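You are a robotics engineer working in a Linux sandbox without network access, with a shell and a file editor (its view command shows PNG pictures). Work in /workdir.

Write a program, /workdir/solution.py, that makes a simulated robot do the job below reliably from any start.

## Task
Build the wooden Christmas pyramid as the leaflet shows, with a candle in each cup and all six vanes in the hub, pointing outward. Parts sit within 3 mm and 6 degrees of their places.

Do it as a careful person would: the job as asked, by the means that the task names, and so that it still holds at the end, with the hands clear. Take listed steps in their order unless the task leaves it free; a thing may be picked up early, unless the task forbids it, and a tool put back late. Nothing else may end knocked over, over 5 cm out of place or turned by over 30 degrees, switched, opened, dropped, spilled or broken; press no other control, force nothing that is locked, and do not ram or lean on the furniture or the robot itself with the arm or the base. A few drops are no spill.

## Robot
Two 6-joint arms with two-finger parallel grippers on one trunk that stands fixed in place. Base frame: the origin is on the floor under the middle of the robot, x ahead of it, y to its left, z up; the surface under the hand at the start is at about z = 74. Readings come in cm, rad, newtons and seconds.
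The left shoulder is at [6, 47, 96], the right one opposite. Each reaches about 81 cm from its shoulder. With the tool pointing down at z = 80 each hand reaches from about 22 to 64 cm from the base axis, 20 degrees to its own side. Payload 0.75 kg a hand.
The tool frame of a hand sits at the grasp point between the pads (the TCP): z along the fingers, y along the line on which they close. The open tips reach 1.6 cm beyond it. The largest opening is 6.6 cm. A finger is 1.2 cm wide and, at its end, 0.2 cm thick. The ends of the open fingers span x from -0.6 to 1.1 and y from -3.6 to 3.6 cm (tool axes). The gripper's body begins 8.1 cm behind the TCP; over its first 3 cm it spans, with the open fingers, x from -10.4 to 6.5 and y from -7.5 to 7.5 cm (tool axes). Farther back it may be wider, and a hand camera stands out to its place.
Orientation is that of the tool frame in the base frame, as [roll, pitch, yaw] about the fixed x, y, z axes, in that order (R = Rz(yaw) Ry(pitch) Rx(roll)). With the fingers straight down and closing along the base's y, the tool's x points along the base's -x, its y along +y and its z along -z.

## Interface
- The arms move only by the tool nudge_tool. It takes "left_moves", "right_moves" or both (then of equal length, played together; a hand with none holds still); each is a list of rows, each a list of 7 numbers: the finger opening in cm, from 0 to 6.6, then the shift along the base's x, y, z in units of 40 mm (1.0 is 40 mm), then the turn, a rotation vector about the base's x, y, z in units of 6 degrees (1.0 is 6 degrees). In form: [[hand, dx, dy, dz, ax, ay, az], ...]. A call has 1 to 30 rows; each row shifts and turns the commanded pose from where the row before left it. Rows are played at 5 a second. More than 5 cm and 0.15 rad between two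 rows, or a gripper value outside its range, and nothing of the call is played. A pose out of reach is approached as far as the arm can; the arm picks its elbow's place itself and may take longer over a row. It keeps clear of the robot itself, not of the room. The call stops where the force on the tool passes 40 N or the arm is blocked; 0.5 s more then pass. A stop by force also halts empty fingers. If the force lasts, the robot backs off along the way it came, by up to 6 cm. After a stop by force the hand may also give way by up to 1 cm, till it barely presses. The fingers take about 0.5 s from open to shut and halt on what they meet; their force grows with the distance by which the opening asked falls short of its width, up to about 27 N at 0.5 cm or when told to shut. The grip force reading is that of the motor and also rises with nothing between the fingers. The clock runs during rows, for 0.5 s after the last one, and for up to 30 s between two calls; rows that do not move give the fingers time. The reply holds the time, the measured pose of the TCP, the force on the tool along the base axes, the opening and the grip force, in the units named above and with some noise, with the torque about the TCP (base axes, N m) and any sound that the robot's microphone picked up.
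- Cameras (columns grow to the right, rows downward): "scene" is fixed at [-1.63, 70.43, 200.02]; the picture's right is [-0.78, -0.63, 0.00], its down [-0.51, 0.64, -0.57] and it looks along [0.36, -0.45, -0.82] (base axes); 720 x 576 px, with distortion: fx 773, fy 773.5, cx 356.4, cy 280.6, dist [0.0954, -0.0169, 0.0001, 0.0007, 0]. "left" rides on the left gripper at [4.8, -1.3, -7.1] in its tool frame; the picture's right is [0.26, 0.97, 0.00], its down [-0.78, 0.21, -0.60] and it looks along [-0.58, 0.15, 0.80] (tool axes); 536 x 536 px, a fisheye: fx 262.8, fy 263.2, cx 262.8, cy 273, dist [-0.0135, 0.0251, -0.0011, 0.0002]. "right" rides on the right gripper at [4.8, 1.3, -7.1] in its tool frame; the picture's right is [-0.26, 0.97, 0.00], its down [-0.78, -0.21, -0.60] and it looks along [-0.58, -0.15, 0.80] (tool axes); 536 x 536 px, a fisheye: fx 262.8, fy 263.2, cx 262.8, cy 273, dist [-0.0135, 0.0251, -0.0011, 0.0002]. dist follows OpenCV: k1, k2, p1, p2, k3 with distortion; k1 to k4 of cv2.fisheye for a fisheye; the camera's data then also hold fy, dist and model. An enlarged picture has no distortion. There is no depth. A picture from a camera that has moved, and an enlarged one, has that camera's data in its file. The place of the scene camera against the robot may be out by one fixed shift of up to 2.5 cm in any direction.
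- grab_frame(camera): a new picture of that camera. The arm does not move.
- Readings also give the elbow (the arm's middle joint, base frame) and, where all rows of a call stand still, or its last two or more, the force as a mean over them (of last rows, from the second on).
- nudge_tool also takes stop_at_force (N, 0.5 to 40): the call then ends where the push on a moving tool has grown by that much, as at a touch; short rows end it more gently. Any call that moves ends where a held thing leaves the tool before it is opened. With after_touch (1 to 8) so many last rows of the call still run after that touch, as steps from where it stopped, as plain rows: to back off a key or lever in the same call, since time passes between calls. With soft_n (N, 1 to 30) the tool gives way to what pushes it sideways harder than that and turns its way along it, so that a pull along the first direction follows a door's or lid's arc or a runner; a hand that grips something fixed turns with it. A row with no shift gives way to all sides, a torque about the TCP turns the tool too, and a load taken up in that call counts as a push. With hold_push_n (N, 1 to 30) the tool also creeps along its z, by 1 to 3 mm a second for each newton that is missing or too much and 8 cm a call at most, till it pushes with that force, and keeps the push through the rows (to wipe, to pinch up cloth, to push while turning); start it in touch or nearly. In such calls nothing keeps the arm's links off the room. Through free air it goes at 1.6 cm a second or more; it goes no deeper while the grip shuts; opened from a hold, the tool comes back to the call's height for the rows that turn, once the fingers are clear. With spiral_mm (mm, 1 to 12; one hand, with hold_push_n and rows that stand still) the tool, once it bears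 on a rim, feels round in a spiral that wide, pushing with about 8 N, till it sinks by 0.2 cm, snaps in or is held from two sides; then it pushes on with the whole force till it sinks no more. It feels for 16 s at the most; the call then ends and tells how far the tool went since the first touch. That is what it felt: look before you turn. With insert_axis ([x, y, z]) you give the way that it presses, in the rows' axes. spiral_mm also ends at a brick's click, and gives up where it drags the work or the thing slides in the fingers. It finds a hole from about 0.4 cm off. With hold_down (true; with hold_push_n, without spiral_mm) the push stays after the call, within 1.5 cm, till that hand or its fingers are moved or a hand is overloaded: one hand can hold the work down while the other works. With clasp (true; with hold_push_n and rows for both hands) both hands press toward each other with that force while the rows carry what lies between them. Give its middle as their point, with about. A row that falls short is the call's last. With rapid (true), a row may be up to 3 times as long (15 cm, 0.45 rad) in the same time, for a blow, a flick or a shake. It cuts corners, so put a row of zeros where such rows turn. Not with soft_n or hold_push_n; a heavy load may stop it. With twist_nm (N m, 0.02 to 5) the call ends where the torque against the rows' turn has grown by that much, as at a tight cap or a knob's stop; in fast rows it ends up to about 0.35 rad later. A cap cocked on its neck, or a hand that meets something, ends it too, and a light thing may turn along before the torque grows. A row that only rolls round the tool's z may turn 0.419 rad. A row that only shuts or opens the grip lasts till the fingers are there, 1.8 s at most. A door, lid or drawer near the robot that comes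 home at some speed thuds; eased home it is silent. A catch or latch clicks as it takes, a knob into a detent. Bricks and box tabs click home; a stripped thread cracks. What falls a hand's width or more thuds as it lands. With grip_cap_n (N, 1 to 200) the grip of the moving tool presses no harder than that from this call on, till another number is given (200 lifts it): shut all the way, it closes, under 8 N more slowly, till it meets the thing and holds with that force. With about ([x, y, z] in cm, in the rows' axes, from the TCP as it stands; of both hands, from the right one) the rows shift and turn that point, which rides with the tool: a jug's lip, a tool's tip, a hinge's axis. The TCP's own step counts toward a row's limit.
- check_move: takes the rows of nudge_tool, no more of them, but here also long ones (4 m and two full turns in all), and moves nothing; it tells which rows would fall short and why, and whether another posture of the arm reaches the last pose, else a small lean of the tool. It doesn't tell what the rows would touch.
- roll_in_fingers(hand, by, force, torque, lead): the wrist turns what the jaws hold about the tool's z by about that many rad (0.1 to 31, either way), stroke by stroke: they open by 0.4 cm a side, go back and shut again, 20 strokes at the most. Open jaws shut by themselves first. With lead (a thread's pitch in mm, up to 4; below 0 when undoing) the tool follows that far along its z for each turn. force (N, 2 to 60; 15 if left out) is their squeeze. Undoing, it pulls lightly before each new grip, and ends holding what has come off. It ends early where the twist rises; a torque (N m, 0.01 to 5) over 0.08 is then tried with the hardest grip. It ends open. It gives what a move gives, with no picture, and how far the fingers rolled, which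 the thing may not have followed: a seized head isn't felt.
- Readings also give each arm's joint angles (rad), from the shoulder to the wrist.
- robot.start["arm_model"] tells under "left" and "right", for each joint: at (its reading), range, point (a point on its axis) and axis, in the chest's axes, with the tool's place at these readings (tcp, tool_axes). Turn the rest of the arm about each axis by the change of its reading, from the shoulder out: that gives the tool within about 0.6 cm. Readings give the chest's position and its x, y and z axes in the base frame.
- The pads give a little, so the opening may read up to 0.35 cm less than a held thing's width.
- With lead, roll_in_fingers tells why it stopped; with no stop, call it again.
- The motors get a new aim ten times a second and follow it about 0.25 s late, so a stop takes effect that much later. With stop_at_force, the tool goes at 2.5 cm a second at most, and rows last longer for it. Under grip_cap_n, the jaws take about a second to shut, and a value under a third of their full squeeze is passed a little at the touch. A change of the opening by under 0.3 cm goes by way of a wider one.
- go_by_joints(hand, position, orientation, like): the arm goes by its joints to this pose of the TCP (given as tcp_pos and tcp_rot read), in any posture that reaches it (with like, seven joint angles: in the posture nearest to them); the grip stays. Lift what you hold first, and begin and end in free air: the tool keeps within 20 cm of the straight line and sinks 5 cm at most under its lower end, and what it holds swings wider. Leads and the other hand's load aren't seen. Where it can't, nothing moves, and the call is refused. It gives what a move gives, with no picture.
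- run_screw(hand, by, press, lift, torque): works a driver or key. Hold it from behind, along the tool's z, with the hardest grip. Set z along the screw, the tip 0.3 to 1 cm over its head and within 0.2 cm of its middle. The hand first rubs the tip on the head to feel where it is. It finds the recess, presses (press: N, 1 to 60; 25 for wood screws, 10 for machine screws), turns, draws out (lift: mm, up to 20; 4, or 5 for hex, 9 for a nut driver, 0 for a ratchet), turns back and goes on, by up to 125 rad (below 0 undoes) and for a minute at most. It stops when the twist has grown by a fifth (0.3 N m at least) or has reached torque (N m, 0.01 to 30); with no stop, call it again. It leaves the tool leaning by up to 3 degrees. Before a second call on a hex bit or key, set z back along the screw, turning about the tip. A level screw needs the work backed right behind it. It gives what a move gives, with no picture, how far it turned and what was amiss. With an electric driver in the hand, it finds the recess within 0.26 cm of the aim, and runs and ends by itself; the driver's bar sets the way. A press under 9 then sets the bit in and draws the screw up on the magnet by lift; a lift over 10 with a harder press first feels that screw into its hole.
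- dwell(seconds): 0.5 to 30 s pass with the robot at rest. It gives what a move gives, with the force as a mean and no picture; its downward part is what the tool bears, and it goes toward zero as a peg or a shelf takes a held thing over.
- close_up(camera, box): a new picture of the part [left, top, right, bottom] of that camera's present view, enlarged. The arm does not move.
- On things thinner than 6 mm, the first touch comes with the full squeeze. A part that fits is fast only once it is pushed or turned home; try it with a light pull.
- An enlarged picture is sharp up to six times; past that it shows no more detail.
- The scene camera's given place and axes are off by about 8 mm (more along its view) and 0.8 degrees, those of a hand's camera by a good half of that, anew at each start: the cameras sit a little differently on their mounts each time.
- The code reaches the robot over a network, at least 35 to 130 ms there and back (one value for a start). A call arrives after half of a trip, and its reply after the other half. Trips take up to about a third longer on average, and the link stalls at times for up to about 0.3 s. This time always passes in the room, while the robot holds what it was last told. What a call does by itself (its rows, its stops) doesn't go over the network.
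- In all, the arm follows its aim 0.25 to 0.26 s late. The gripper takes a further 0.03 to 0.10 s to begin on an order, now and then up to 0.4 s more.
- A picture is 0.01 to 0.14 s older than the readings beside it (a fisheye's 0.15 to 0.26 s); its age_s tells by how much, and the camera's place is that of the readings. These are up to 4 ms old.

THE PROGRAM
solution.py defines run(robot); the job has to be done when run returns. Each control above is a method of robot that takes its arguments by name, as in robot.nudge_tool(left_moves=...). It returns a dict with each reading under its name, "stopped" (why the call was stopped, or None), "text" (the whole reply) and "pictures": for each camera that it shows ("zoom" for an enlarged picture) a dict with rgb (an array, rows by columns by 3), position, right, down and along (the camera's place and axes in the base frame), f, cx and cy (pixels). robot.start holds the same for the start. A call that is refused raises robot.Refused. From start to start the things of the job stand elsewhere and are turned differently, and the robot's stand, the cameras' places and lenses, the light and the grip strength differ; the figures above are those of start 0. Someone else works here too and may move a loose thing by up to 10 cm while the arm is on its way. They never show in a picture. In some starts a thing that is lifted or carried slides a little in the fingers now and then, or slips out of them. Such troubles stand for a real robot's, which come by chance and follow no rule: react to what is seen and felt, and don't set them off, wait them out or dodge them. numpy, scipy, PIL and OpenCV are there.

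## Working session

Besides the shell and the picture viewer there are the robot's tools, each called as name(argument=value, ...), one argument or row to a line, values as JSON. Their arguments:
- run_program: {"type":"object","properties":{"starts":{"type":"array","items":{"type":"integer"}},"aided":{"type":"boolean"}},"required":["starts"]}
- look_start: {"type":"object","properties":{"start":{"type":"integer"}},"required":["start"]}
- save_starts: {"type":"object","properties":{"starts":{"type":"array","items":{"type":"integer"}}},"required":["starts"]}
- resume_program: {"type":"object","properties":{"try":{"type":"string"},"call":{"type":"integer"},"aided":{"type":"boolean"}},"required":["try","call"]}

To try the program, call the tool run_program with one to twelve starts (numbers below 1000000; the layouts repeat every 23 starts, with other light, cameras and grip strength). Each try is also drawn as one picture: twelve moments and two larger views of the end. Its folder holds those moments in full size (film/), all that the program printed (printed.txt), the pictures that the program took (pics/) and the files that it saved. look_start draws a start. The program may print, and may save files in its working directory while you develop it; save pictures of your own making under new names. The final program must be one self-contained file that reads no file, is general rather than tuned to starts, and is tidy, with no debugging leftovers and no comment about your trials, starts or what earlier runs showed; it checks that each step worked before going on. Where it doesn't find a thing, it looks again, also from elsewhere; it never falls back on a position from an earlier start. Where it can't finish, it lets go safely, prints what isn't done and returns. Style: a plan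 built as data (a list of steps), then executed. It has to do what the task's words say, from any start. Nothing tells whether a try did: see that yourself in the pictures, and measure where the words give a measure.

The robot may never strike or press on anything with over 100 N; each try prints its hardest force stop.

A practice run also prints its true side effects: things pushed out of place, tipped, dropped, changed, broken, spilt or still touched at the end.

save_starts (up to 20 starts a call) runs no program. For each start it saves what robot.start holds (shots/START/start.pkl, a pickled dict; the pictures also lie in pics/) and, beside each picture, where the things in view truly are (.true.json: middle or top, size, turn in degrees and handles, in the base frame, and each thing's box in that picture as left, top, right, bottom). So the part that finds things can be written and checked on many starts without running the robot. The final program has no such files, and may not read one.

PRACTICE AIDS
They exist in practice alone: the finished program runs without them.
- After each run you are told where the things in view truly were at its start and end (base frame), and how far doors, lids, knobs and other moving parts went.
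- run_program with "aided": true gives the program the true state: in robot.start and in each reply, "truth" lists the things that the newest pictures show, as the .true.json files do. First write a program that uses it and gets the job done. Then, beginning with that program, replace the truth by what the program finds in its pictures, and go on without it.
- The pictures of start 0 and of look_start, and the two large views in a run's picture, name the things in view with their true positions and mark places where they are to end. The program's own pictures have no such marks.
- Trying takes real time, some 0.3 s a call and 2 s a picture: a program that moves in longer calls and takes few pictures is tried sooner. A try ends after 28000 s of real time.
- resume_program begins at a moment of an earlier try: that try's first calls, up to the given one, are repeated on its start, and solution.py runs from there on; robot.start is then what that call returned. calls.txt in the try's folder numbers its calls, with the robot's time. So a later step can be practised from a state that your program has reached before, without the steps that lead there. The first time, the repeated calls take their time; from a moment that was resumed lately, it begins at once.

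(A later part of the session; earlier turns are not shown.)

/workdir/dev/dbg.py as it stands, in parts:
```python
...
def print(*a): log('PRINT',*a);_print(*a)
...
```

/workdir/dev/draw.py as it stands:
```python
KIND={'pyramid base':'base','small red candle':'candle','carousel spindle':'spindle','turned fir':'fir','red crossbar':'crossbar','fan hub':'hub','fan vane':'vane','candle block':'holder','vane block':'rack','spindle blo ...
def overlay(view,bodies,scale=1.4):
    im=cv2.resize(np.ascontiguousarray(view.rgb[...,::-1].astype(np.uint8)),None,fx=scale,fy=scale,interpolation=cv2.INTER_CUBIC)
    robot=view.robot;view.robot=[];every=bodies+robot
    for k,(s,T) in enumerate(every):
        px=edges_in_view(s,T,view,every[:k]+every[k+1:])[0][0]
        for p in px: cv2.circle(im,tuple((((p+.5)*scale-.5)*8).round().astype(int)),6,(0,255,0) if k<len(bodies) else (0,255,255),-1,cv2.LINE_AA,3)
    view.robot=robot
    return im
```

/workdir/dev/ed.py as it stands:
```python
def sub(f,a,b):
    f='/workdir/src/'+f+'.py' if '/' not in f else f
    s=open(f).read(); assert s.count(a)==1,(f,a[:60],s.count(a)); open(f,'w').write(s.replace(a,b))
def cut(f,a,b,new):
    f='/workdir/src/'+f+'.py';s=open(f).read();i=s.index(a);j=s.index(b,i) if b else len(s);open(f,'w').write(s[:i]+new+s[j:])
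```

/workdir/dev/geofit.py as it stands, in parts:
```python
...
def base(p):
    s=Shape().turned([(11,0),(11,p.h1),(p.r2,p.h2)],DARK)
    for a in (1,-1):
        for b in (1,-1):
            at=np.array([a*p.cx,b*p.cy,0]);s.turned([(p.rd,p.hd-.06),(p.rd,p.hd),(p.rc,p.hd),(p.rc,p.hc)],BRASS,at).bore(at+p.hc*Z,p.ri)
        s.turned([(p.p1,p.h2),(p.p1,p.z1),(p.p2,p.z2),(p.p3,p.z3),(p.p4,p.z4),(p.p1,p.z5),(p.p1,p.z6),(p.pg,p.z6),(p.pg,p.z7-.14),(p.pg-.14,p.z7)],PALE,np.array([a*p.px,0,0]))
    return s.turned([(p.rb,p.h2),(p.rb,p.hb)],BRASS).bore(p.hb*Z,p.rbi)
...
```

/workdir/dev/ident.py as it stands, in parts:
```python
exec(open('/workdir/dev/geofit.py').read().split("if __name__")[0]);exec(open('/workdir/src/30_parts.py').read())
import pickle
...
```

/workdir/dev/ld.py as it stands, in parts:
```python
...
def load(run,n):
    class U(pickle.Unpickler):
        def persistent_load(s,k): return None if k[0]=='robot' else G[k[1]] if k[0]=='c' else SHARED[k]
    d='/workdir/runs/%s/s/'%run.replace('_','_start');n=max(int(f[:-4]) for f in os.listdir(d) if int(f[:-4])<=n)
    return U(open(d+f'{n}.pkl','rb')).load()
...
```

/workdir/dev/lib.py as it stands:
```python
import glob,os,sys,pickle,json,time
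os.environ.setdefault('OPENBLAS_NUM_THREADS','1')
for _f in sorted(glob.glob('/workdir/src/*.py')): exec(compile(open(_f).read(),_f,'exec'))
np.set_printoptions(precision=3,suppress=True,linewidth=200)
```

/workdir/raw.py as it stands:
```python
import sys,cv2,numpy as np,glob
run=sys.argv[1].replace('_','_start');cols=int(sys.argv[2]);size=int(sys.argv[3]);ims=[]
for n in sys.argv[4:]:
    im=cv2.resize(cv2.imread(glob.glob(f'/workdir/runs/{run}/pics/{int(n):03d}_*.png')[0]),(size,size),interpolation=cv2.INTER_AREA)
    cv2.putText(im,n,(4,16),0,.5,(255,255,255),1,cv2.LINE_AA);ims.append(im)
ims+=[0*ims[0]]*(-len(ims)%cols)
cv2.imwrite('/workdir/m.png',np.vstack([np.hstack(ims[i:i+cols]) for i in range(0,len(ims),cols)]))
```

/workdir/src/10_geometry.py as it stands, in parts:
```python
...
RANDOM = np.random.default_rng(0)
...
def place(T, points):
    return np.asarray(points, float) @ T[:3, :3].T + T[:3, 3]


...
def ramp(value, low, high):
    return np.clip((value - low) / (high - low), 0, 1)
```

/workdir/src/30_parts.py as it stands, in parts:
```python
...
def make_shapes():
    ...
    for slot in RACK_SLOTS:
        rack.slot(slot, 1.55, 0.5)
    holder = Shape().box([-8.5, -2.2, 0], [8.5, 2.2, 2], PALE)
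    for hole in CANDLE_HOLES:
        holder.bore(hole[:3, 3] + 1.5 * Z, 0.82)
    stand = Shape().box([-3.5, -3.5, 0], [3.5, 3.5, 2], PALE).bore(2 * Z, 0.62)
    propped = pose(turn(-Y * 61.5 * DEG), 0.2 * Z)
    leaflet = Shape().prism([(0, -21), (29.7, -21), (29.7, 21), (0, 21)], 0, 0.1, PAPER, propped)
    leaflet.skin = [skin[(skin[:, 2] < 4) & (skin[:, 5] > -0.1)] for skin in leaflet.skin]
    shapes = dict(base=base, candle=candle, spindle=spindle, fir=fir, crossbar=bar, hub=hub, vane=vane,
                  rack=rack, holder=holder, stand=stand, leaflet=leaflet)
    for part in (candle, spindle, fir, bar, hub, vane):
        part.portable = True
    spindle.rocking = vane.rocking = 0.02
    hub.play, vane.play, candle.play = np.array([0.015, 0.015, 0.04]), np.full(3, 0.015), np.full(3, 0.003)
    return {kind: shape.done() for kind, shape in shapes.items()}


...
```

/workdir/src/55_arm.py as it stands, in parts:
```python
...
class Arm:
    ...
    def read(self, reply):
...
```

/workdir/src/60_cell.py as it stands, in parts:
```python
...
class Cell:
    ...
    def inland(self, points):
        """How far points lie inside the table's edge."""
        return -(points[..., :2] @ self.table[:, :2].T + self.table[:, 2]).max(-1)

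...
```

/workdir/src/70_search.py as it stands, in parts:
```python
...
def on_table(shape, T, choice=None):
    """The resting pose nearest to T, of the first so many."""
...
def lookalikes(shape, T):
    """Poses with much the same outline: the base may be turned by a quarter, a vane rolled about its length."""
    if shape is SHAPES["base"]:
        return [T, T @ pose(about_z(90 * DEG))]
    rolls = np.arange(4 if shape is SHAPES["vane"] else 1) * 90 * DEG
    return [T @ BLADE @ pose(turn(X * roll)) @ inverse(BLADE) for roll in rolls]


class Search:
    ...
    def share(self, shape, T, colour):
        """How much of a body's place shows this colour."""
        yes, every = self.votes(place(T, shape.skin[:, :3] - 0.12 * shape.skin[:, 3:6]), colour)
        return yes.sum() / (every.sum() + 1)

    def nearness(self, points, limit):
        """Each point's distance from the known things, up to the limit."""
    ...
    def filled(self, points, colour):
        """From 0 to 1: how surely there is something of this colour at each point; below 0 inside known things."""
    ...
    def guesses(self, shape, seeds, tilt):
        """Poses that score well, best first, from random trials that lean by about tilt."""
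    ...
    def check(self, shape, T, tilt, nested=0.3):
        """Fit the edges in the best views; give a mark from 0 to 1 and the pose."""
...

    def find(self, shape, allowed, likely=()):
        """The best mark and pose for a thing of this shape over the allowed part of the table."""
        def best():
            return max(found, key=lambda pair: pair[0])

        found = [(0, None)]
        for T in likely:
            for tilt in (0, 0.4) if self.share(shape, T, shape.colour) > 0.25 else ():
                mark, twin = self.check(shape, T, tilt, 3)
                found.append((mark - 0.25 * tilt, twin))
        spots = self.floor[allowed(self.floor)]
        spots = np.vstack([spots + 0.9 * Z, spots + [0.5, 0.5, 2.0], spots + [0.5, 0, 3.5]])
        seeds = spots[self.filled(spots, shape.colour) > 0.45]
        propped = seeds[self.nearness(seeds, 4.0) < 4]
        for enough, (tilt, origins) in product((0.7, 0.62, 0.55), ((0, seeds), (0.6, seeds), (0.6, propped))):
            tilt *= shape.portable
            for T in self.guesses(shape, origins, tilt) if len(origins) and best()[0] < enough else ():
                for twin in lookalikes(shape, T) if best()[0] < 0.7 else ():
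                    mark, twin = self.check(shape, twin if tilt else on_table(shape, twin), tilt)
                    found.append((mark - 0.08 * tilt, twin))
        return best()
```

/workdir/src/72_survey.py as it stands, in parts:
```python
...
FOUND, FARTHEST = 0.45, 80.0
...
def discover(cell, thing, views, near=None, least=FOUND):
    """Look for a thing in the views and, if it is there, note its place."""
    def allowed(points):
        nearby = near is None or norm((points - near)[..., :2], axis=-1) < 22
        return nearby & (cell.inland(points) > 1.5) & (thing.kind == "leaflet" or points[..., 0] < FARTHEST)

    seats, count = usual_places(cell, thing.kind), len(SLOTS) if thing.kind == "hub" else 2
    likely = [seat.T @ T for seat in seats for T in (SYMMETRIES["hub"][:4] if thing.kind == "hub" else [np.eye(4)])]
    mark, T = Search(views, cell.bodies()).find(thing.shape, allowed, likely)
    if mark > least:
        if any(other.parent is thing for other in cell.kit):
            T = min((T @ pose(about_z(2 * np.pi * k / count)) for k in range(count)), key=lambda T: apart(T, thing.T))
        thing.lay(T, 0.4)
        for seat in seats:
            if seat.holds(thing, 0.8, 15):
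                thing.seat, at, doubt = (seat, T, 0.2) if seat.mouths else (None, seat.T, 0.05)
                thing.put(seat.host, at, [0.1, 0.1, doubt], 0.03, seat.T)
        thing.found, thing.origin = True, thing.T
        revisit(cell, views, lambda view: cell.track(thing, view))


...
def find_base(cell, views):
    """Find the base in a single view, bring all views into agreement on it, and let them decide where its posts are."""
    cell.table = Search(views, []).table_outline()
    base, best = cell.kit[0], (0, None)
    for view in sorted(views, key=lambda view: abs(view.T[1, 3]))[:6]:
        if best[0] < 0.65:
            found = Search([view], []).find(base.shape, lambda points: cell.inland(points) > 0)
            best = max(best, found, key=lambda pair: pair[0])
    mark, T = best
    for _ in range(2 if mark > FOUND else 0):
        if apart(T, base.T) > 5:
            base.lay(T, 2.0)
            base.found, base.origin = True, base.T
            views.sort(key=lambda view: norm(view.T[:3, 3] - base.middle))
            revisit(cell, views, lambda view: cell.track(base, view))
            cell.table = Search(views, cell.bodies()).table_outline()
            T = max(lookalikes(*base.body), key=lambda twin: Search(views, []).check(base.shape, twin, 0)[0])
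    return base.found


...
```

View /workdir/m.png

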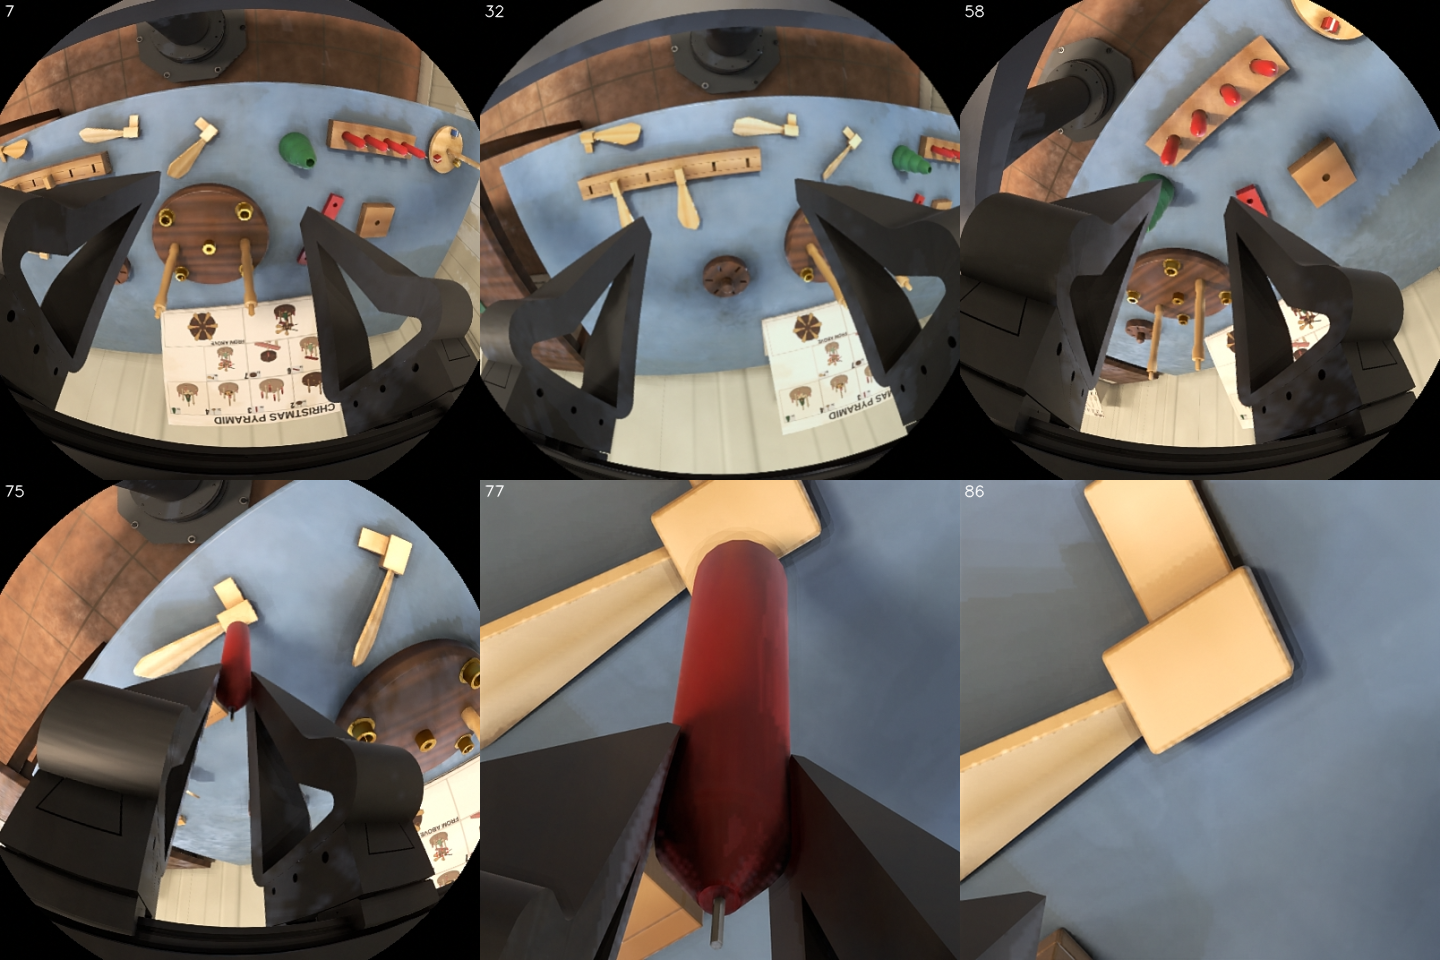

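```bash
cd /workdir && cat src/85_shove.py src/37_body.py src/74_grips.py; cat /tmp/o1; pgrep -af sur2
```

```text
# ---------------------------------------------------------------- bringing things into reach

def reach(point):
    return min(norm((point - shoulder(hand))[:2]) for hand in SIDE)


def plan_shove(cell, movers, point, motion, length):
    """An arm and its tool poses that come down behind a point of the first mover and push it along; or None.

    The motion gives the movers' displacement for each share of the way, which is so many cm long.
    Where the arm can't reach behind a loose part, the fingertips come down on its far edge and drag it.
    """
    lead, step, tilts, options = 28, 0.25, np.arange(70) * DEG, []
    track = [place(motion(k * step / length), point) for k in range(-lead, int(length / step) + 1)]
    before, after = [thing.body for thing in movers], [(movers[0].shape, motion(1) @ movers[0].T)]

    def easiest(hand, spot):
        x, y, _ = spot - shoulder(hand)
        heading = about_z(np.arctan2(y, x))
        tools = np.array([pose(heading @ about_y(np.pi - tilt), spot) for tilt in tilts]) @ pose(p=-FINGERTIP)
        costs = strain(hand, np.array([tools, pose(p=LIFT * Z) @ tools]), -0.02).max(0) + tilts ** 2
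        costs -= slack(joints_for(hand, tools))
        return tools[costs.argmin()], costs.min()

    def last_clear(tools, bodies, margin):
        clear = (k for k in reversed(range(len(tools))) if clearance(finger_bodies(tools[k], 0), bodies, 1) > margin)
        return next(clear, 0)

    for arm in cell.arms.values():
        tools, costs = zip(*(easiest(arm.hand, spot) for spot in track))
        first, last = last_clear(tools[:lead], before, 0.45), last_clear(tools, after, 0)
        space = Space(arm, movers, False)
        if not movers[0].seat:
            first = max(first, np.isfinite(costs).argmax())
        if not arm.held and 0 < first < last and all(space.room(T, 0) > 0.1 for T in tools[first:last:3]):
            stroke = [*tools[first:last:2], tools[last], tools[last], tools[max(last - 3, first)]]
            options.append((max(costs[first:]), arm, stroke))
    return next((option[1:] for option in sorted(options, key=lambda option: option[0]) if option[0] < np.inf), None)


def shove(arm, tools, thing):
    park(arm.partner)
    arm.opening, expected = 0.0, thing.T
    approach(arm, shifted(tools[0], LIFT * Z), thing)
    sight([arm], [thing])
    if apart(expected, thing.T) > 2:
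        raise Setback(f"the {thing.kind} has moved")
    arm.glide(shifted(tools[0], 1.3 * Z), 0.6)
    clear = lower(arm, lambda h: shifted(tools[0], h * Z), lambda: -arm.miss(tools[0])[2], 0.2, 0.35)
    arm.follow([shifted(T, 0 if clear else (-arm.miss(tools[0])[2] - 0.3) * Z) for T in tools], False)
    arm.glide(shifted(tools[-1], LIFT * Z), 0.6)


def turned_seats(seats):
    """For each arm, the free slot that the least turn of the hub would bring to face it."""
    def facing(seat, hand):
        x, y, _ = unplace(seat.T, shoulder(hand)) + SLOTS[0][:3, 3]
        return seat._replace(spin=np.arctan2(y, x))

    nearest = [min((facing(seat, hand) for seat in seats), key=lambda seat: abs(seat.spin)) for hand in SIDE]
    return [seat for seat in nearest if abs(seat.spin) > 15 * DEG]


def turn_hub(cell, hub, spin):
    """Turn the hub by pushing against the neck of a vane that is in it."""
    def motion(share):
        return pose(about_z(share * spin), hub.middle) @ pose(p=-hub.middle)

    vanes = [vane for vane in cell.all("vane") if vane.seat]
    for vane in sorted(vanes, key=lambda vane: reach(place(motion(0.5), vane.middle))):
        plan = plan_shove(cell, [vane, *vanes], place(vane.T, [3.8, 0, -0.5]), motion, 7.2 * abs(spin))
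        if plan:
            shove(*plan, vane)
            hub.local = hub.local @ pose(about_z(spin))
            hub.loosen(0, [0.02, 0.02, 0.08], hub.T)
            sight(plan[:1], [vane, hub], np.vstack([place(thing.T, thing.shape.corners) for thing in (vane, hub)]))
            return
    raise Setback("no way to turn the hub")


def rake(cell, thing):
    """Push a part for which there is no grip to where it lies nearer and freer."""
    others, options = cell.bodies([thing]), []

    def room(shift):
        return clearance([(thing.shape, shifted(thing.T, shift))], others, 3.0)

    for shift in ring(40) * RANDOM.uniform(3, 9, (40, 1)):
        goal = thing.middle + shift
        if cell.inland(goal) > 7 and all(room(share * shift) > min(room(0), 0.3) - 0.1 for share in shares(1, 0.15)):
            options.append((max(reach(goal) - 50, 0) - room(shift), shift))
    point = np.r_[thing.middle[:2], TABLE + max(headroom([thing.body]), 0) + 0.6]
    for _, shift in sorted(options, key=lambda option: option[0]):
        plan = plan_shove(cell, [thing], point, lambda share: pose(p=share * shift), norm(shift))
        if plan:
            shove(*plan, thing)
            thing.lay(shifted(thing.T, shift), 1.0)
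            look_for(cell, thing)
            return
    raise Lost(thing)


def dragged(T, cup, shift):
    """The base's pose once its middle has been drawn by a shift; it swings round behind the cup that is pulled."""
    for _ in range(8):
        T = pose(about_z(np.cross(T[:3, :3] @ cup, shift / 8)[2] / BASE_RADIUS ** 2) @ T[:3, :3], T[:3, 3] + shift / 8)
    return T


def plan_slide(cell, cup, goal):
    """An arm, a grip and a hold on this cup with which the base can be drawn to the goal; or None."""
    base, options = cell.all("base")[0], []
    for arm, grip, T in product(cell.arms.values(), GRIPS["base"], SYMMETRIES["candle"]):
        hold = pose(p=cup) @ T @ grip.T
        tools = np.array([backed(at @ hold, distance) for at in (base.T, goal) for distance in (0, STANDOFF)])
        options.append((strain(arm.hand, tools).max() + grip.cost, arm, grip, hold, tools))
    for cost, arm, grip, hold, tools in sorted(options, key=lambda option: option[0]):
        space = Space(arm, partner=False)
        if cost < np.inf and not arm.held and all(space.room(T, grip.gape) > need for T, need in zip(tools, (0.15, 2))):
            return arm, grip, hold, goal
    return None


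def easier_stand(cell, part, choices, gain):
    """A short slide of the base that eases the hardest of the choices of seats by that gain; or None."""
    base = cell.all("base")[0]
    here, others = base.T, [thing.body for thing in cell.things if base not in thing.stack]

    def cost(T):
        base.local = T
        worst = max(Transfer(cell, part, seats).seating()[0] for seats in choices)
        base.local = here
        return min(worst, 6 + reach(T[:3, 3]) / 2)

    least, best = cost(here) - gain - base.nudges, None
    for distance, heading, cup in product((4.0, 8, 12), (180, 140, 220), CUPS):
        T = dragged(here, cup, gap(here, base.origin)[0] * [1, 1, 0] + distance * about_z(heading * DEG)[:, 0])
        price = 0.3 * (distance - 4.0) + 0.02 * max(reach(place(here, cup)) - 55, 0)
        way = [(base.shape, blend(here, T, share)) for share in (0.3, 0.6, 1)]
        if least > price + 0.8 and cell.inland(T[:3, 3]) > 12 and clearance(way, others, 1.0) > 0.8:
            price += cost(T)
            plan = price < least and plan_slide(cell, cup, T)
            least, best = (price, plan) if plan else (least, best)
    return best


def slide_base(arm, grip, hold, goal):
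    """Draw the base to a pose, aiming past it by as much as the soft joints give."""
    base, beyond = arm.cell.all("base")[0], np.zeros(3)
    park(arm.partner)
    close_on(arm, grip, base, hold)
    hold = inverse(base.T) @ arm.T
    base.nudges += 1
    try:
        for _ in range(4):
            if norm(arm.miss(goal @ hold)) > 0.35:
                arm.glide(shifted(goal @ hold, beyond), 0.3, False)
                beyond += 0.8 * arm.miss(goal @ hold) * [1, 1, 0]
    finally:
        base.lay(arm.T @ inverse(hold), 0.3)
        base.loosen(0, 0.1 * Z, pose(p=place(arm.T, PINCH)))
    let_go(arm, grip.gape)
    sight([arm], [base], jolt=2.0)


# ---------------------------------------------------------------- the robot's body

PINCH, FINGERTIP = np.array([0.33, 0, 1.3]), np.array([0.36, 0, 1.6])
WIDE = 6.6


def make_finger(side):
    """A finger in the tool's axes, with the jaws shut."""
    def corner(x, z, outer):
        return np.array([x, side * (0.02 + 0.097 * (1.5 - z) + outer * (0.2 + 0.348 * (1.5 - z))), z])

    finger = Shape()
    blade = [(2.0, -4.3), (0.87, 1.6), (-0.14, 1.6), (-2.5, -5.0)]
    faces = unit([[0, -side, -0.097], [0, side, 0.445]])
    for a, b in zip(blade, blade[1:]):
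        for outer, face in enumerate(faces):
            finger.line(corner(*a, outer), corner(*b, outer), face, unit([b[1] - a[1], 0, a[0] - b[0]]), BLACK)
    root = [(2.0, -4.3), (3.0, -4.9), (3.2, -5.8), (2.6, -8.1), (-2.6, -8.1), (-2.5, -5.0)]
    for outline in (blade, root):
        finger.hulls.append(np.array([corner(*a, outer) for a in outline for outer in (0, 1)]))
        finger.cover(finger.hulls[-1], faces[0], BLACK)
    return finger.done()


def make_palm(side):
    palm = Shape().box([-2.5, -7.8, -10.7], [2.4, 7.8, -7.2], BLACK).box([-3.5, -3.4, -22], [3, 3.4, -10], BLACK)
    palm.box([-11, -2.8, -15], [-3, 2.8, -10], BLACK)
    return palm.box([2, 1.3 * side - 1.4, -9.5], [6.8, 1.3 * side + 1.4, -6.6], BLACK).done()


FINGERS = {side: make_finger(side) for side in (-1, 1)}
PALMS = {hand: make_palm(side) for hand, side in SIDE.items()}
LINK = Shape().turned([(3.2, -3), (3.2, FORE + 2)], BLACK).done()
BEAM_CORNER = np.array([17.0, 86.0])
MOUNTS = {hand: pose(about_z(side * 14.8 * DEG) @ about_y(-36.6 * DEG) @ about_z(90 * DEG), [4.82, 1.29 * side, -7.11])
          for hand, side in SIDE.items()}


def finger_bodies(T, opening):
    return [(FINGERS[side], shifted(T, T[:3, 1] * side * opening / 2)) for side in (-1, 1)]


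def arm_bodies(hand, T, opening):
    """Fingers, palm, forearm and upper arm, each as (shape, pose)."""
    _, joints, axes = chain(hand, joints_for(hand, T))
    bodies = finger_bodies(T, opening) + [(PALMS[hand], T)]
    for k in (2, 1):
        along = unit(joints[k + 1] - joints[k])
        bodies.append((LINK, pose(np.c_[np.cross(axes[1], along), axes[1], along], joints[k])))
    return bodies


def clearance(movers, others, limit):
    """The least distance between two lists of bodies, up to the limit."""
    if not others:
        return limit
    middles = np.array([place(T, shape.middle) for shape, T in others])
    radii = np.array([shape.radius for shape, _ in others])
    for shape, T in movers:
        for k in np.flatnonzero(shape.beyond(unplace(T, middles)) < radii + limit):
            other, between = others[k][0], inverse(others[k][1]) @ T
            limit = other.distance(place(between, shape.cloud), limit)
            limit = shape.distance(unplace(between, other.cloud), limit)
    return limit


def headroom(bodies):
    return min((shape.corners @ T[2, :3]).min() + T[2, 3] for shape, T in bodies) - TABLE


def concealed(bodies, eye, points):
    """Which points the bodies hide from the eye."""
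    hidden = np.zeros(len(points), bool)
    rays = unit(points - eye)
    for shape, T in bodies:
        to = place(T, shape.middle) - eye
        if len(points) and to @ to - max((rays @ to).max(), 0) ** 2 < (shape.radius + 0.1) ** 2:
            hidden |= shape.hides(unplace(T, eye), unplace(T, points), 0.08 if shape.colour == BLACK else 0.02)
    return hidden


# ---------------------------------------------------------------- grips

Grip = namedtuple("Grip", "T skew slant width gape cost seating")
STANDOFF, CARRY_ONLY = 4.5, np.inf


def fan(point, closing, along, tilts, width, cost=0.0, seating=0.0, skew=0 * X, gape=None, slant=0 * X):
    """Grips at one point of a part: the tool's pose in the part's axes, tilted about the closing line.

    On the table the jaws may come at the part turned by a skew (degrees), so that closing turns it into line,
    and may set it down turned further by a slant, from which it rolls to rest.
    """
    grips = []
    for tilt in tilts:
        z = turn(closing * tilt * DEG) @ along
        for y in (closing, -closing):
            R = np.c_[np.cross(y, z), y, z]
            T, *turned = (pose(turn(v * DEG) @ R, point) @ pose(p=-PINCH) for v in (0 * X, skew, skew + slant))
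            grips.append(Grip(T, *inverse(T) @ turned, width, gape or width + 1.6, cost + (tilt / 110) ** 2, seating))
    return grips


def vane_grips():
    """A vane is seated by its block; by its blade or its tab it can only be carried."""
    _, across, face = BLADE[:3, :3].T
    grips = fan([0.2, 0, 1.0], Y, -Z, range(-10, 51, 10), 1.2, slant=35 * X)
    grips += fan([0.2, 0, 1.0], Y, -Z, (-30, -20), 1.2, 0, CARRY_ONLY, slant=35 * X)
    for way in (-1, 1):
        grips += fan(place(BLADE, [6.6, 0.7 * way, 0]), -way * face, -way * across, range(-40, 81, 20), 0.26,
                     0, CARRY_ONLY)
    for skew in (22, 44, 62):
        grips += fan(place(BLADE, [6.6, -0.7, 0]), face, across, range(-40, 41, 20), 0.26,
                     (skew / 40) ** 2, CARRY_ONLY, -skew * X, 2.2 + skew / 35)
    grips += fan(place(BLADE, [7.35, 0, 0]), across, -face, range(-40, 41, 20), 4.2, 1.5, CARRY_ONLY, slant=25 * X)
    grips += fan(-1.2 * Z, Y, Z, range(-50, 51, 25), 0.36, 1, CARRY_ONLY)
    return grips + fan(-1.2 * Z, X, Z, range(-60, 61, 30), 1.4, 2, CARRY_ONLY)


def crossbar_grips():
    grips = fan([2.5, 0, 0.85], Y, -Z, range(0, 73, 12), 2.6) + fan([5, 0, 0.85], Y, -Z, range(36, 73, 12), 2.6, 1)
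    for way in (-1, 1):
        grips += fan([3.2, 0, 0.6], Z, way * Y, range(-40, 41, 20), 1.2, 1)
        for skew, gape in ((25, 5.2), (46, WIDE)):
            grips += fan([1, 0, 0.85], Y, -Z, range(30, 71, 20), 2.6, skew / 15, CARRY_ONLY, way * skew * Z, gape)
    return grips


def make_grips():
    """Round parts are held near their tops; lower grips serve to take them up when they have fallen over."""
    candle = fan(5.4 * Z, Y, -Z, range(0, 91, 10), 1.4) + fan(2.2 * Z, Y, -Z, range(60, 136, 25), 1.4, 3, CARRY_ONLY)
    fir = fan(6.55 * Z, Y, -Z, range(30, 91, 10), 2.6) + fan(4.55 * Z, Y, -Z, range(0, 91, 15), 3.6, 0.2)
    fir += fan(2.45 * Z, Y, -Z, range(60, 136, 25), 4.4, 3, CARRY_ONLY)
    return dict(
        base=fan(3.15 * Z, Y, -Z, range(0, 61, 20), 2.1),
        spindle=fan(17.5 * Z, Y, -Z, range(0, 76, 15), 1.0) + fan(12.5 * Z, Y, -Z, range(45, 91, 15), 1.0),
        hub=fan(3.7 * Z, Y, -Z, range(0, 71, 14), 2.2) + fan([3.0, 0, 1.1], Z, -X, range(-50, 51, 25), 2.2, 6),
        candle=candle, fir=fir, crossbar=crossbar_grips(), vane=vane_grips())


GRIPS = make_grips()
SYMMETRIES = {kind: np.array([pose(about_z(2 * np.pi * k / count)) for k in range(count)])
              for kind, count in dict(candle=24, spindle=24, fir=24, hub=24, crossbar=2, vane=1).items()}


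def backed(T, distance=STANDOFF):
    return shifted(T, -distance * T[:3, 2])


def strain(hand, T, least=0.04):
    """How awkward tool poses are for the arm; infinite where it can't take them."""
    q = joints_for(hand, T)
    spare = slack(q)
    cost = 3 * ramp(spare, 0.35, 0.04) ** 2 + 0.1 * q[..., 3] ** 2 + 0.02 * q[..., 5] ** 2
    return np.where(spare > least, cost, np.inf)
```

```bash
cd /workdir && cat dev/ld.py; python3 - <<'E'
import json,glob
for s in range(23):
    for f in glob.glob(f'/workdir/shots/{s}/pics/*scene.true.json'):
        J=json.load(open(f))
        for u in (J['things'] if isinstance(J,dict) else J):
            if 'leaf' in u['name'] or 'instr' in u['name']: print(s,{k:v for k,v in u.items() if k!='box'})
E
```

```text
exec(open('/workdir/dev/lib.py').read())
exec(open('/workdir/dev/draw.py').read())
G=globals()
SHARED={**{('s',k):s for k,s in SHAPES.items()},**{('p',st.part,i,j):p for j,st in enumerate(PLAN) for i,p in enumerate(st.places)}}
def load(run,n):
    class U(pickle.Unpickler):
        def persistent_load(s,k): return None if k[0]=='robot' else G[k[1]] if k[0]=='c' else SHARED[k]
    d='/workdir/runs/%s/s/'%run.replace('_','_start');n=max(int(f[:-4]) for f in os.listdir(d) if int(f[:-4])<=n)
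    return U(open(d+f'{n}.pkl','rb')).load()
def moves(run):
    f=open('/workdir/runs/%s/moves.pkl'%run.replace('_','_start'),'rb');M=[]
    while 1:
        try: M.append(pickle.load(f))
        except EOFError: return M
def gname(l):
    return f"{l.action[:3]}{l.arm.hand[0].upper()}{l.grip.width}/{angle(l.tool[:3,2],-Z)/DEG:.0f}{'^' if l.tool[2,0]>0.1 else ''}"+('~%.0f'%(norm(turn_vector(l.grip.skew[:3,:3]))/DEG) if l.action=='pick' and l.grip.skew.trace()<3.99 else '')
import json,glob
def pic(run,n,cell,hand):
    d='/workdir/runs/%s/'%run.replace('_','_start')
    k=sum(1 for l in open(d+'calls.txt') if l.split() and l.split()[0].isdigit() and int(l.split()[0])<=n and l.split()[-1] in('close_up','grab_frame'))
    fs=sorted((f for f in glob.glob(d+'pics/*.png') if '/000_' not in f),key=lambda f:int(os.path.basename(f).split('_')[0]))
    f=fs[k-1];p=json.load(open(f[:-3]+'json'));p['rgb']=cv2.imread(f)[...,::-1]
    v=View(p);v.arm=cell.arms[hand];v.readings=cell.reply;cell.situate(v);return v
def wides(run,a,b,cell):
    d='/workdir/runs/%s/'%run.replace('_','_start');M=moves(run);V=[]
    import re
    hands={int(m[1]):m[2] for m in re.finditer(r'look (\d+) ([lr])',open(d+'log.txt').read())}
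    for l in open(d+'calls.txt'):
        w=l.split()
        if w[-1]=='grab_frame' and a<=int(w[0])<=b:
            n=int(w[0]);r={}
            for h in SIDE:
                q=[m for m in M if m[1]==h and m[0]<=n][-1][5];T=forward(h,q)
                r.update({h+'_joint angles':np.insert(q,2,0),h+'_tcp_pos':T[:3,3],h+'_tcp_rot':Rotation.from_matrix(T[:3,:3]).as_euler('xyz'),h+'_gripper_width':6.6})
            cell.recall(r);v=pic(run,n,cell,'left' if hands[n]=='l' else 'right');v.readings=r;v.n=n;V.append(v)
    cell.recall(cell.reply);return V
```

```bash
cd /workdir && python3 - <<'E'
import json,glob
J=json.load(open('/workdir/shots/0/pics/000_scene.true.json'))
for u in (J['things'] if isinstance(J,dict) else J): print({k:v for k,v in u.items() if k!='box'})
E
ls runs/030_start115/film; python3 raw.py 030_115 3 480 7 11 15 32 35 39 2>&1 | tail -1; ls runs/030_start115/pics/*.png | sed 's/.*\///' | sort -n | head -20 | tr '\n' ' '
```

```text
{'name': 'pyramid base', 'centre': [51.9, 6.3, 83.0], 'size': [22.0, 22.0, 18.1], 'yaw': -102.0, 'tilt': 0, 'foot_top_z': [74.0, 92.1]}
{'name': 'small red candle', 'centre': [35.3, 35.8, 78.1], 'size': [1.4, 1.4, 7.2], 'yaw': -97.0, 'tilt': 0, 'foot_top_z': [74.5, 81.7]}
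{'name': 'small red candle', 'centre': [34.8, 31.8, 78.1], 'size': [1.4, 1.4, 7.2], 'yaw': -97.0, 'tilt': 0, 'foot_top_z': [74.5, 81.7]}
{'name': 'small red candle', 'centre': [34.3, 27.9, 78.1], 'size': [1.4, 1.4, 7.2], 'yaw': -97.0, 'tilt': 0, 'foot_top_z': [74.5, 81.7]}
{'name': 'small red candle', 'centre': [33.8, 23.9, 78.1], 'size': [1.4, 1.4, 7.2], 'yaw': -97.0, 'tilt': 0, 'foot_top_z': [74.5, 81.7]}
{'name': 'carousel spindle', 'centre': [43.1, 35.7, 83.4], 'size': [9.6, 9.6, 19.8], 'yaw': -73.0, 'tilt': 20, 'foot_top_z': [72.4, 94.5]}
{'name': 'turned fir', 'centre': [60.2, 24.9, 78.0], 'size': [5.2, 5.2, 8.0], 'yaw': -69.0, 'tilt': 0, 'foot_top_z': [74.0, 82.0]}
{'name': 'red crossbar', 'centre': [69.0, 39.8, 74.6], 'size': [16.0, 2.6, 1.2], 'yaw': 152.0, 'tilt': 0, 'foot_top_z': [74.0, 75.2]}
{'name': 'fan hub', 'centre': [55.5, -17.7, 76.6], 'size': [9.2, 9.2, 5.2], 'yaw': -89.0, 'tilt': 0, 'foot_top_z': [74.0, 79.2]}
{'name': 'fan vane', 'centre': [41.2, -11.1, 76.6], 'size': [10.1, 3.6, 4.0], 'yaw': -2.0, 'tilt': 2, 'foot_top_z': [74.4, 78.8]}
{'name': 'fan vane', 'centre': [41.1, -16.1, 76.6], 'size': [10.1, 3.6, 4.0], 'yaw': -2.0, 'tilt': 2, 'foot_top_z': [74.4, 78.8]}
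{'name': 'fan vane', 'centre': [58.9, -28.5, 75.0], 'size': [10.1, 3.6, 4.0], 'yaw': 35.0, 'tilt': 76, 'foot_top_z': [72.4, 77.7]}
{'name': 'fan vane', 'centre': [31.7, -28.4, 75.9], 'size': [10.1, 3.6, 4.0], 'yaw': -62.0, 'tilt': 30, 'foot_top_z': [73.2, 78.7]}
{'name': 'fan vane', 'centre': [47.2, -30.5, 75.0], 'size': [10.1, 3.6, 4.0], 'yaw': -23.0, 'tilt': 76, 'foot_top_z': [72.4, 77.7]}
{'name': 'fan vane', 'centre': [46.9, -46.0, 75.0], 'size': [10.1, 3.6, 4.0], 'yaw': 50.0, 'tilt': 76, 'foot_top_z': [72.4, 77.7]}
{'name': 'candle block', 'centre': [34.6, 29.9, 75.0], 'size': [17.0, 4.4, 2.0], 'yaw': -97.0, 'tilt': 0, 'foot_top_z': [74.0, 76.0]}
00_0s.png
01_52s.png
02_165s.png
03_270s.png
04_527s.png
05_802s.png
06_1110s.png
07_1380s.png
08_1895s.png
09_2362s.png
10_3062s.png
11_3382s.png
000_left.png 000_right.png 000_scene.png 007_left.png 011_left.png 015_left.png 018_left.png 022_left.png 026_left.png 032_right.png 035_right.png 039_right.png 043_right.png 046_right.png 050_right.png 056_zoom.png 058_left.png 061_zoom.png 065_zoom.png 073_zoom.png 
```

```bash
cd /workdir && python3 - <<'E'
import cv2,numpy as np
ims=[cv2.imread(f'/workdir/shots/{s}/pics/000_scene.png') for s in (0,3,10,15)]
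cv2.imwrite('/workdir/m.png',np.vstack([np.hstack(ims[:2]),np.hstack(ims[2:])]))
E
```

```text
(no output)
```

View /workdir/m.png

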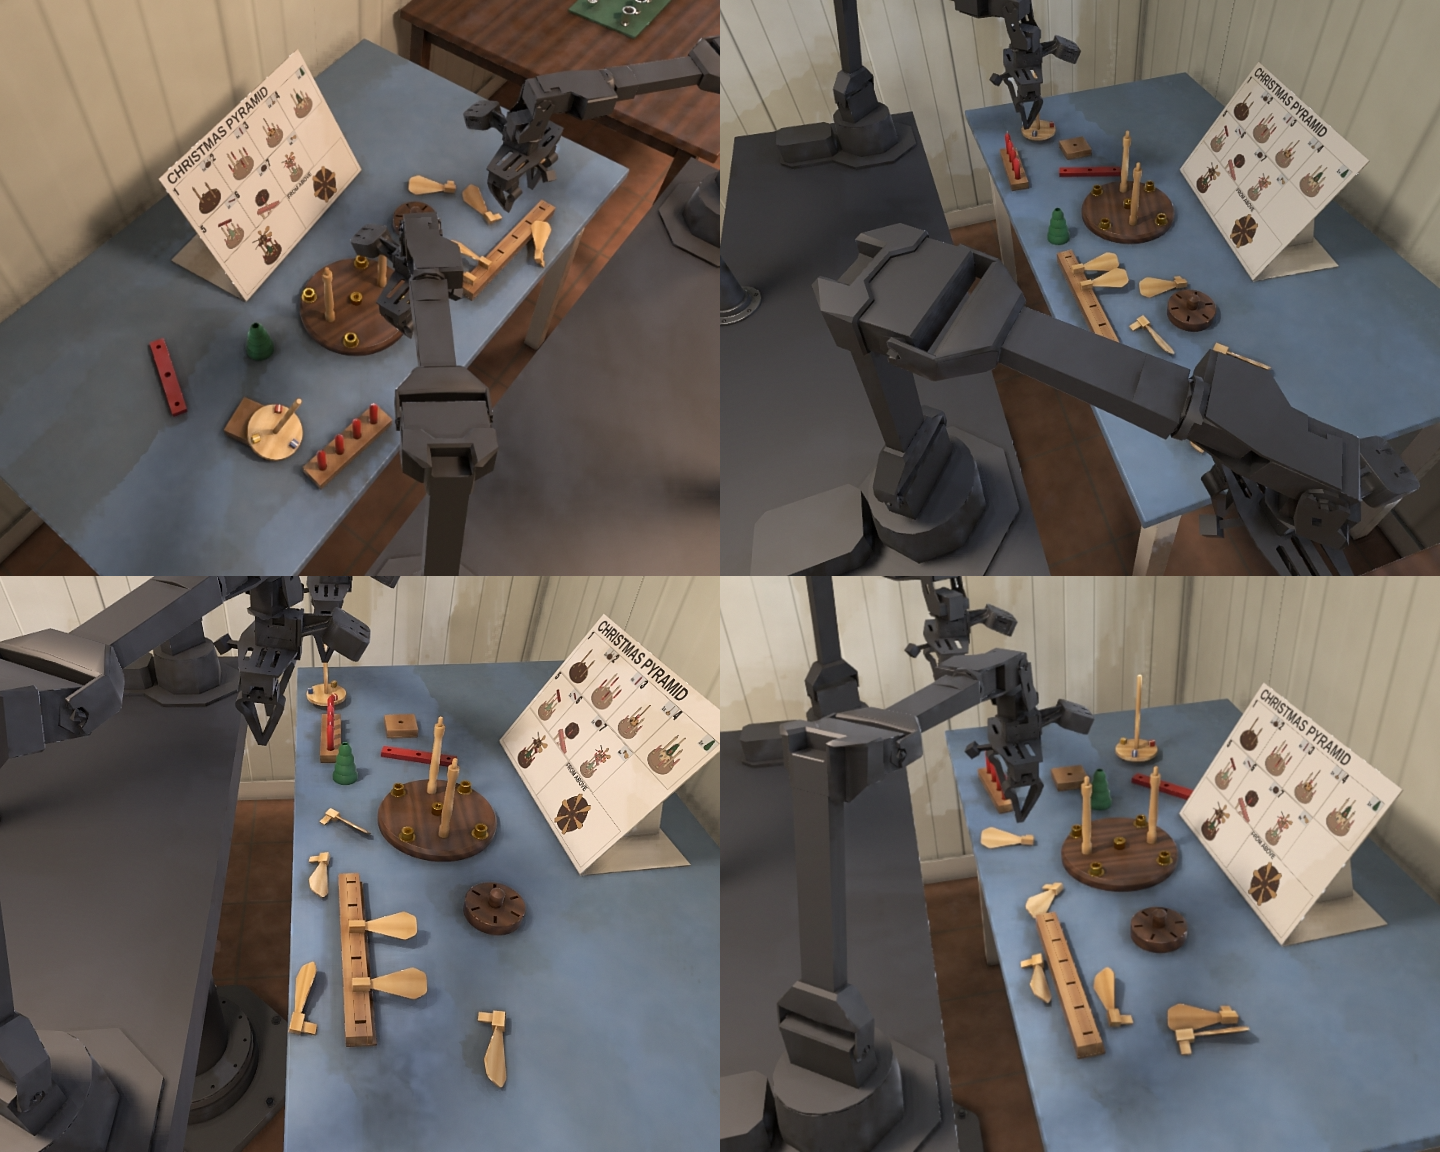

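```bash
cd /workdir && kill 10308 2>/dev/null; cat /tmp/o1; python3 - <<'E'
exec(open('dev/ed.py').read())
sub('30_parts','''    leaflet.skin = [skin[(skin[:, 2] < 4) & (skin[:, 5] > -0.1)] for skin in leaflet.skin]
''','''    leaflet.skin = [skin[(skin[:, 2] < 4) & (skin[:, 5] > -0.1)] for skin in leaflet.skin]
    easel = [(0.2, 0), (18, 0), (18, 0.3), (12, 21)]
    leaflet.hulls.append(np.array([(x, y, z) for x, z in easel for y in (-20.9, 20.9)]))
''')
sub('70_search','''    def find(self, shape, allowed, likely=()):
        """The best mark and pose for a thing of this shape over the allowed part of the table."""
        def best():
            return max(found, key=lambda pair: pair[0])

        found = [(0, None)]
        for T in likely:
            for tilt in (0, 0.4) if self.share(shape, T, shape.colour) > 0.25 else ():
                mark, twin = self.check(shape, T, tilt, 3)
                found.append((mark - 0.25 * tilt, twin))
        spots = self.floor[allowed(self.floor)]
        spots = np.vstack([spots + 0.9 * Z, spots + [0.5, 0.5, 2.0], spots + [0.5, 0, 3.5]])
        seeds = spots[self.filled(spots, shape.colour) > 0.45]
        propped = seeds[self.nearness(seeds, 4.0) < 4]
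        for enough, (tilt, origins) in product((0.7, 0.62, 0.55), ((0, seeds), (0.6, seeds), (0.6, propped))):
            tilt *= shape.portable
            for T in self.guesses(shape, origins, tilt) if len(origins) and best()[0] < enough else ():
                for twin in lookalikes(shape, T) if best()[0] < 0.7 else ():
                    mark, twin = self.check(shape, twin if tilt else on_table(shape, twin), tilt)
                    found.append((mark - 0.08 * tilt, twin))
        return best()
''','''    def trials(self, shape, spots):
        """Tilts to try, each with the points over the spots at which the shape's colour shows."""
        spots = np.vstack([spots + RANDOM.uniform(-0.5, 0.5, spots.shape) + z * Z for z in (0.9, 1.1, 2, 3.3)])
        seeds, lean = spots[self.filled(spots, shape.colour) > 0.45], 0.6 * shape.portable
        return [(0, seeds), (lean, seeds), (lean, seeds[self.nearness(seeds, 4.0) < 4])]

    def find(self, shape, inside, likely=()):
        """The best mark and pose for a thing of this shape; inside tells how deep points lie in the area to search."""
        def best():
            return max(found, key=lambda pair: pair[0])

        found = [(0, None)]
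        for T in likely:
            for tilt in (0, 0.4) if self.share(shape, T, shape.colour) > 0.25 else ():
                mark, twin = self.check(shape, T, tilt, 3)
                found.append((mark - 0.25 * tilt, twin))
        for enough, border in ((0.7, 1.5), (0.62, 0), (0.55, 1), (0.55, -1)):
            for tilt, seeds in self.trials(shape, self.floor[(inside(self.floor) > border) & (best()[0] < enough)]):
                for T in self.guesses(shape, seeds, tilt) if len(seeds) and best()[0] < enough else ():
                    for twin in lookalikes(shape, T) if best()[0] < 0.7 else ():
                        mark, twin = self.check(shape, twin if tilt else on_table(shape, twin), tilt)
                        found.append((mark - 0.08 * tilt - ramp(inside(place(twin, shape.middle)), -1, -5), twin))
        return best()
''')
sub('72_survey','''    def allowed(points):
        nearby = near is None or norm((points - near)[..., :2], axis=-1) < 22
        return nearby & (cell.inland(points) > 1.5) & (thing.kind == "leaflet" or points[..., 0] < FARTHEST)
''','''    def inside(points):
        depths = [cell.inland(points)] + ([] if thing.kind == "leaflet" else [FARTHEST - points[..., 0]])
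        return np.min(depths + ([] if near is None else [23 - norm((points - near)[..., :2], axis=-1)]), axis=0)
''')
sub('72_survey','find(thing.shape, allowed, likely)','find(thing.shape, inside, likely)')
sub('72_survey','find(base.shape, lambda points: cell.inland(points) > 0)','find(base.shape, cell.inland)')
E
cat dev/lib.py; grep -n PARK src/35_kin.py
python3 dev/sur2.py '[1,2,3]' 030_115
```

```text
import glob,os,sys,pickle,json,time
os.environ.setdefault('OPENBLAS_NUM_THREADS','1')
for _f in sorted(glob.glob('/workdir/src/*.py')): exec(compile(open(_f).read(),_f,'exec'))
np.set_printoptions(precision=3,suppress=True,linewidth=200)
8:PARK = np.array([0.0, -0.9, 2.35, 0.0, 1.1, 0.0])
030_115 1 [ 30 -57] [100  69] van 69/16!![ 32. -28.  77.] 14s  [[31.7, -28.4, 75.9]]
030_115 2 [ 30 -57] [100  69] van 69/16!![ 32. -28.  77.] 15s  [[31.7, -28.4, 75.9]]
030_115 3 [ 30 -57] [100  69] van 68/16!![ 32. -28.  77.] 16s  [[31.7, -28.4, 75.9]]
```

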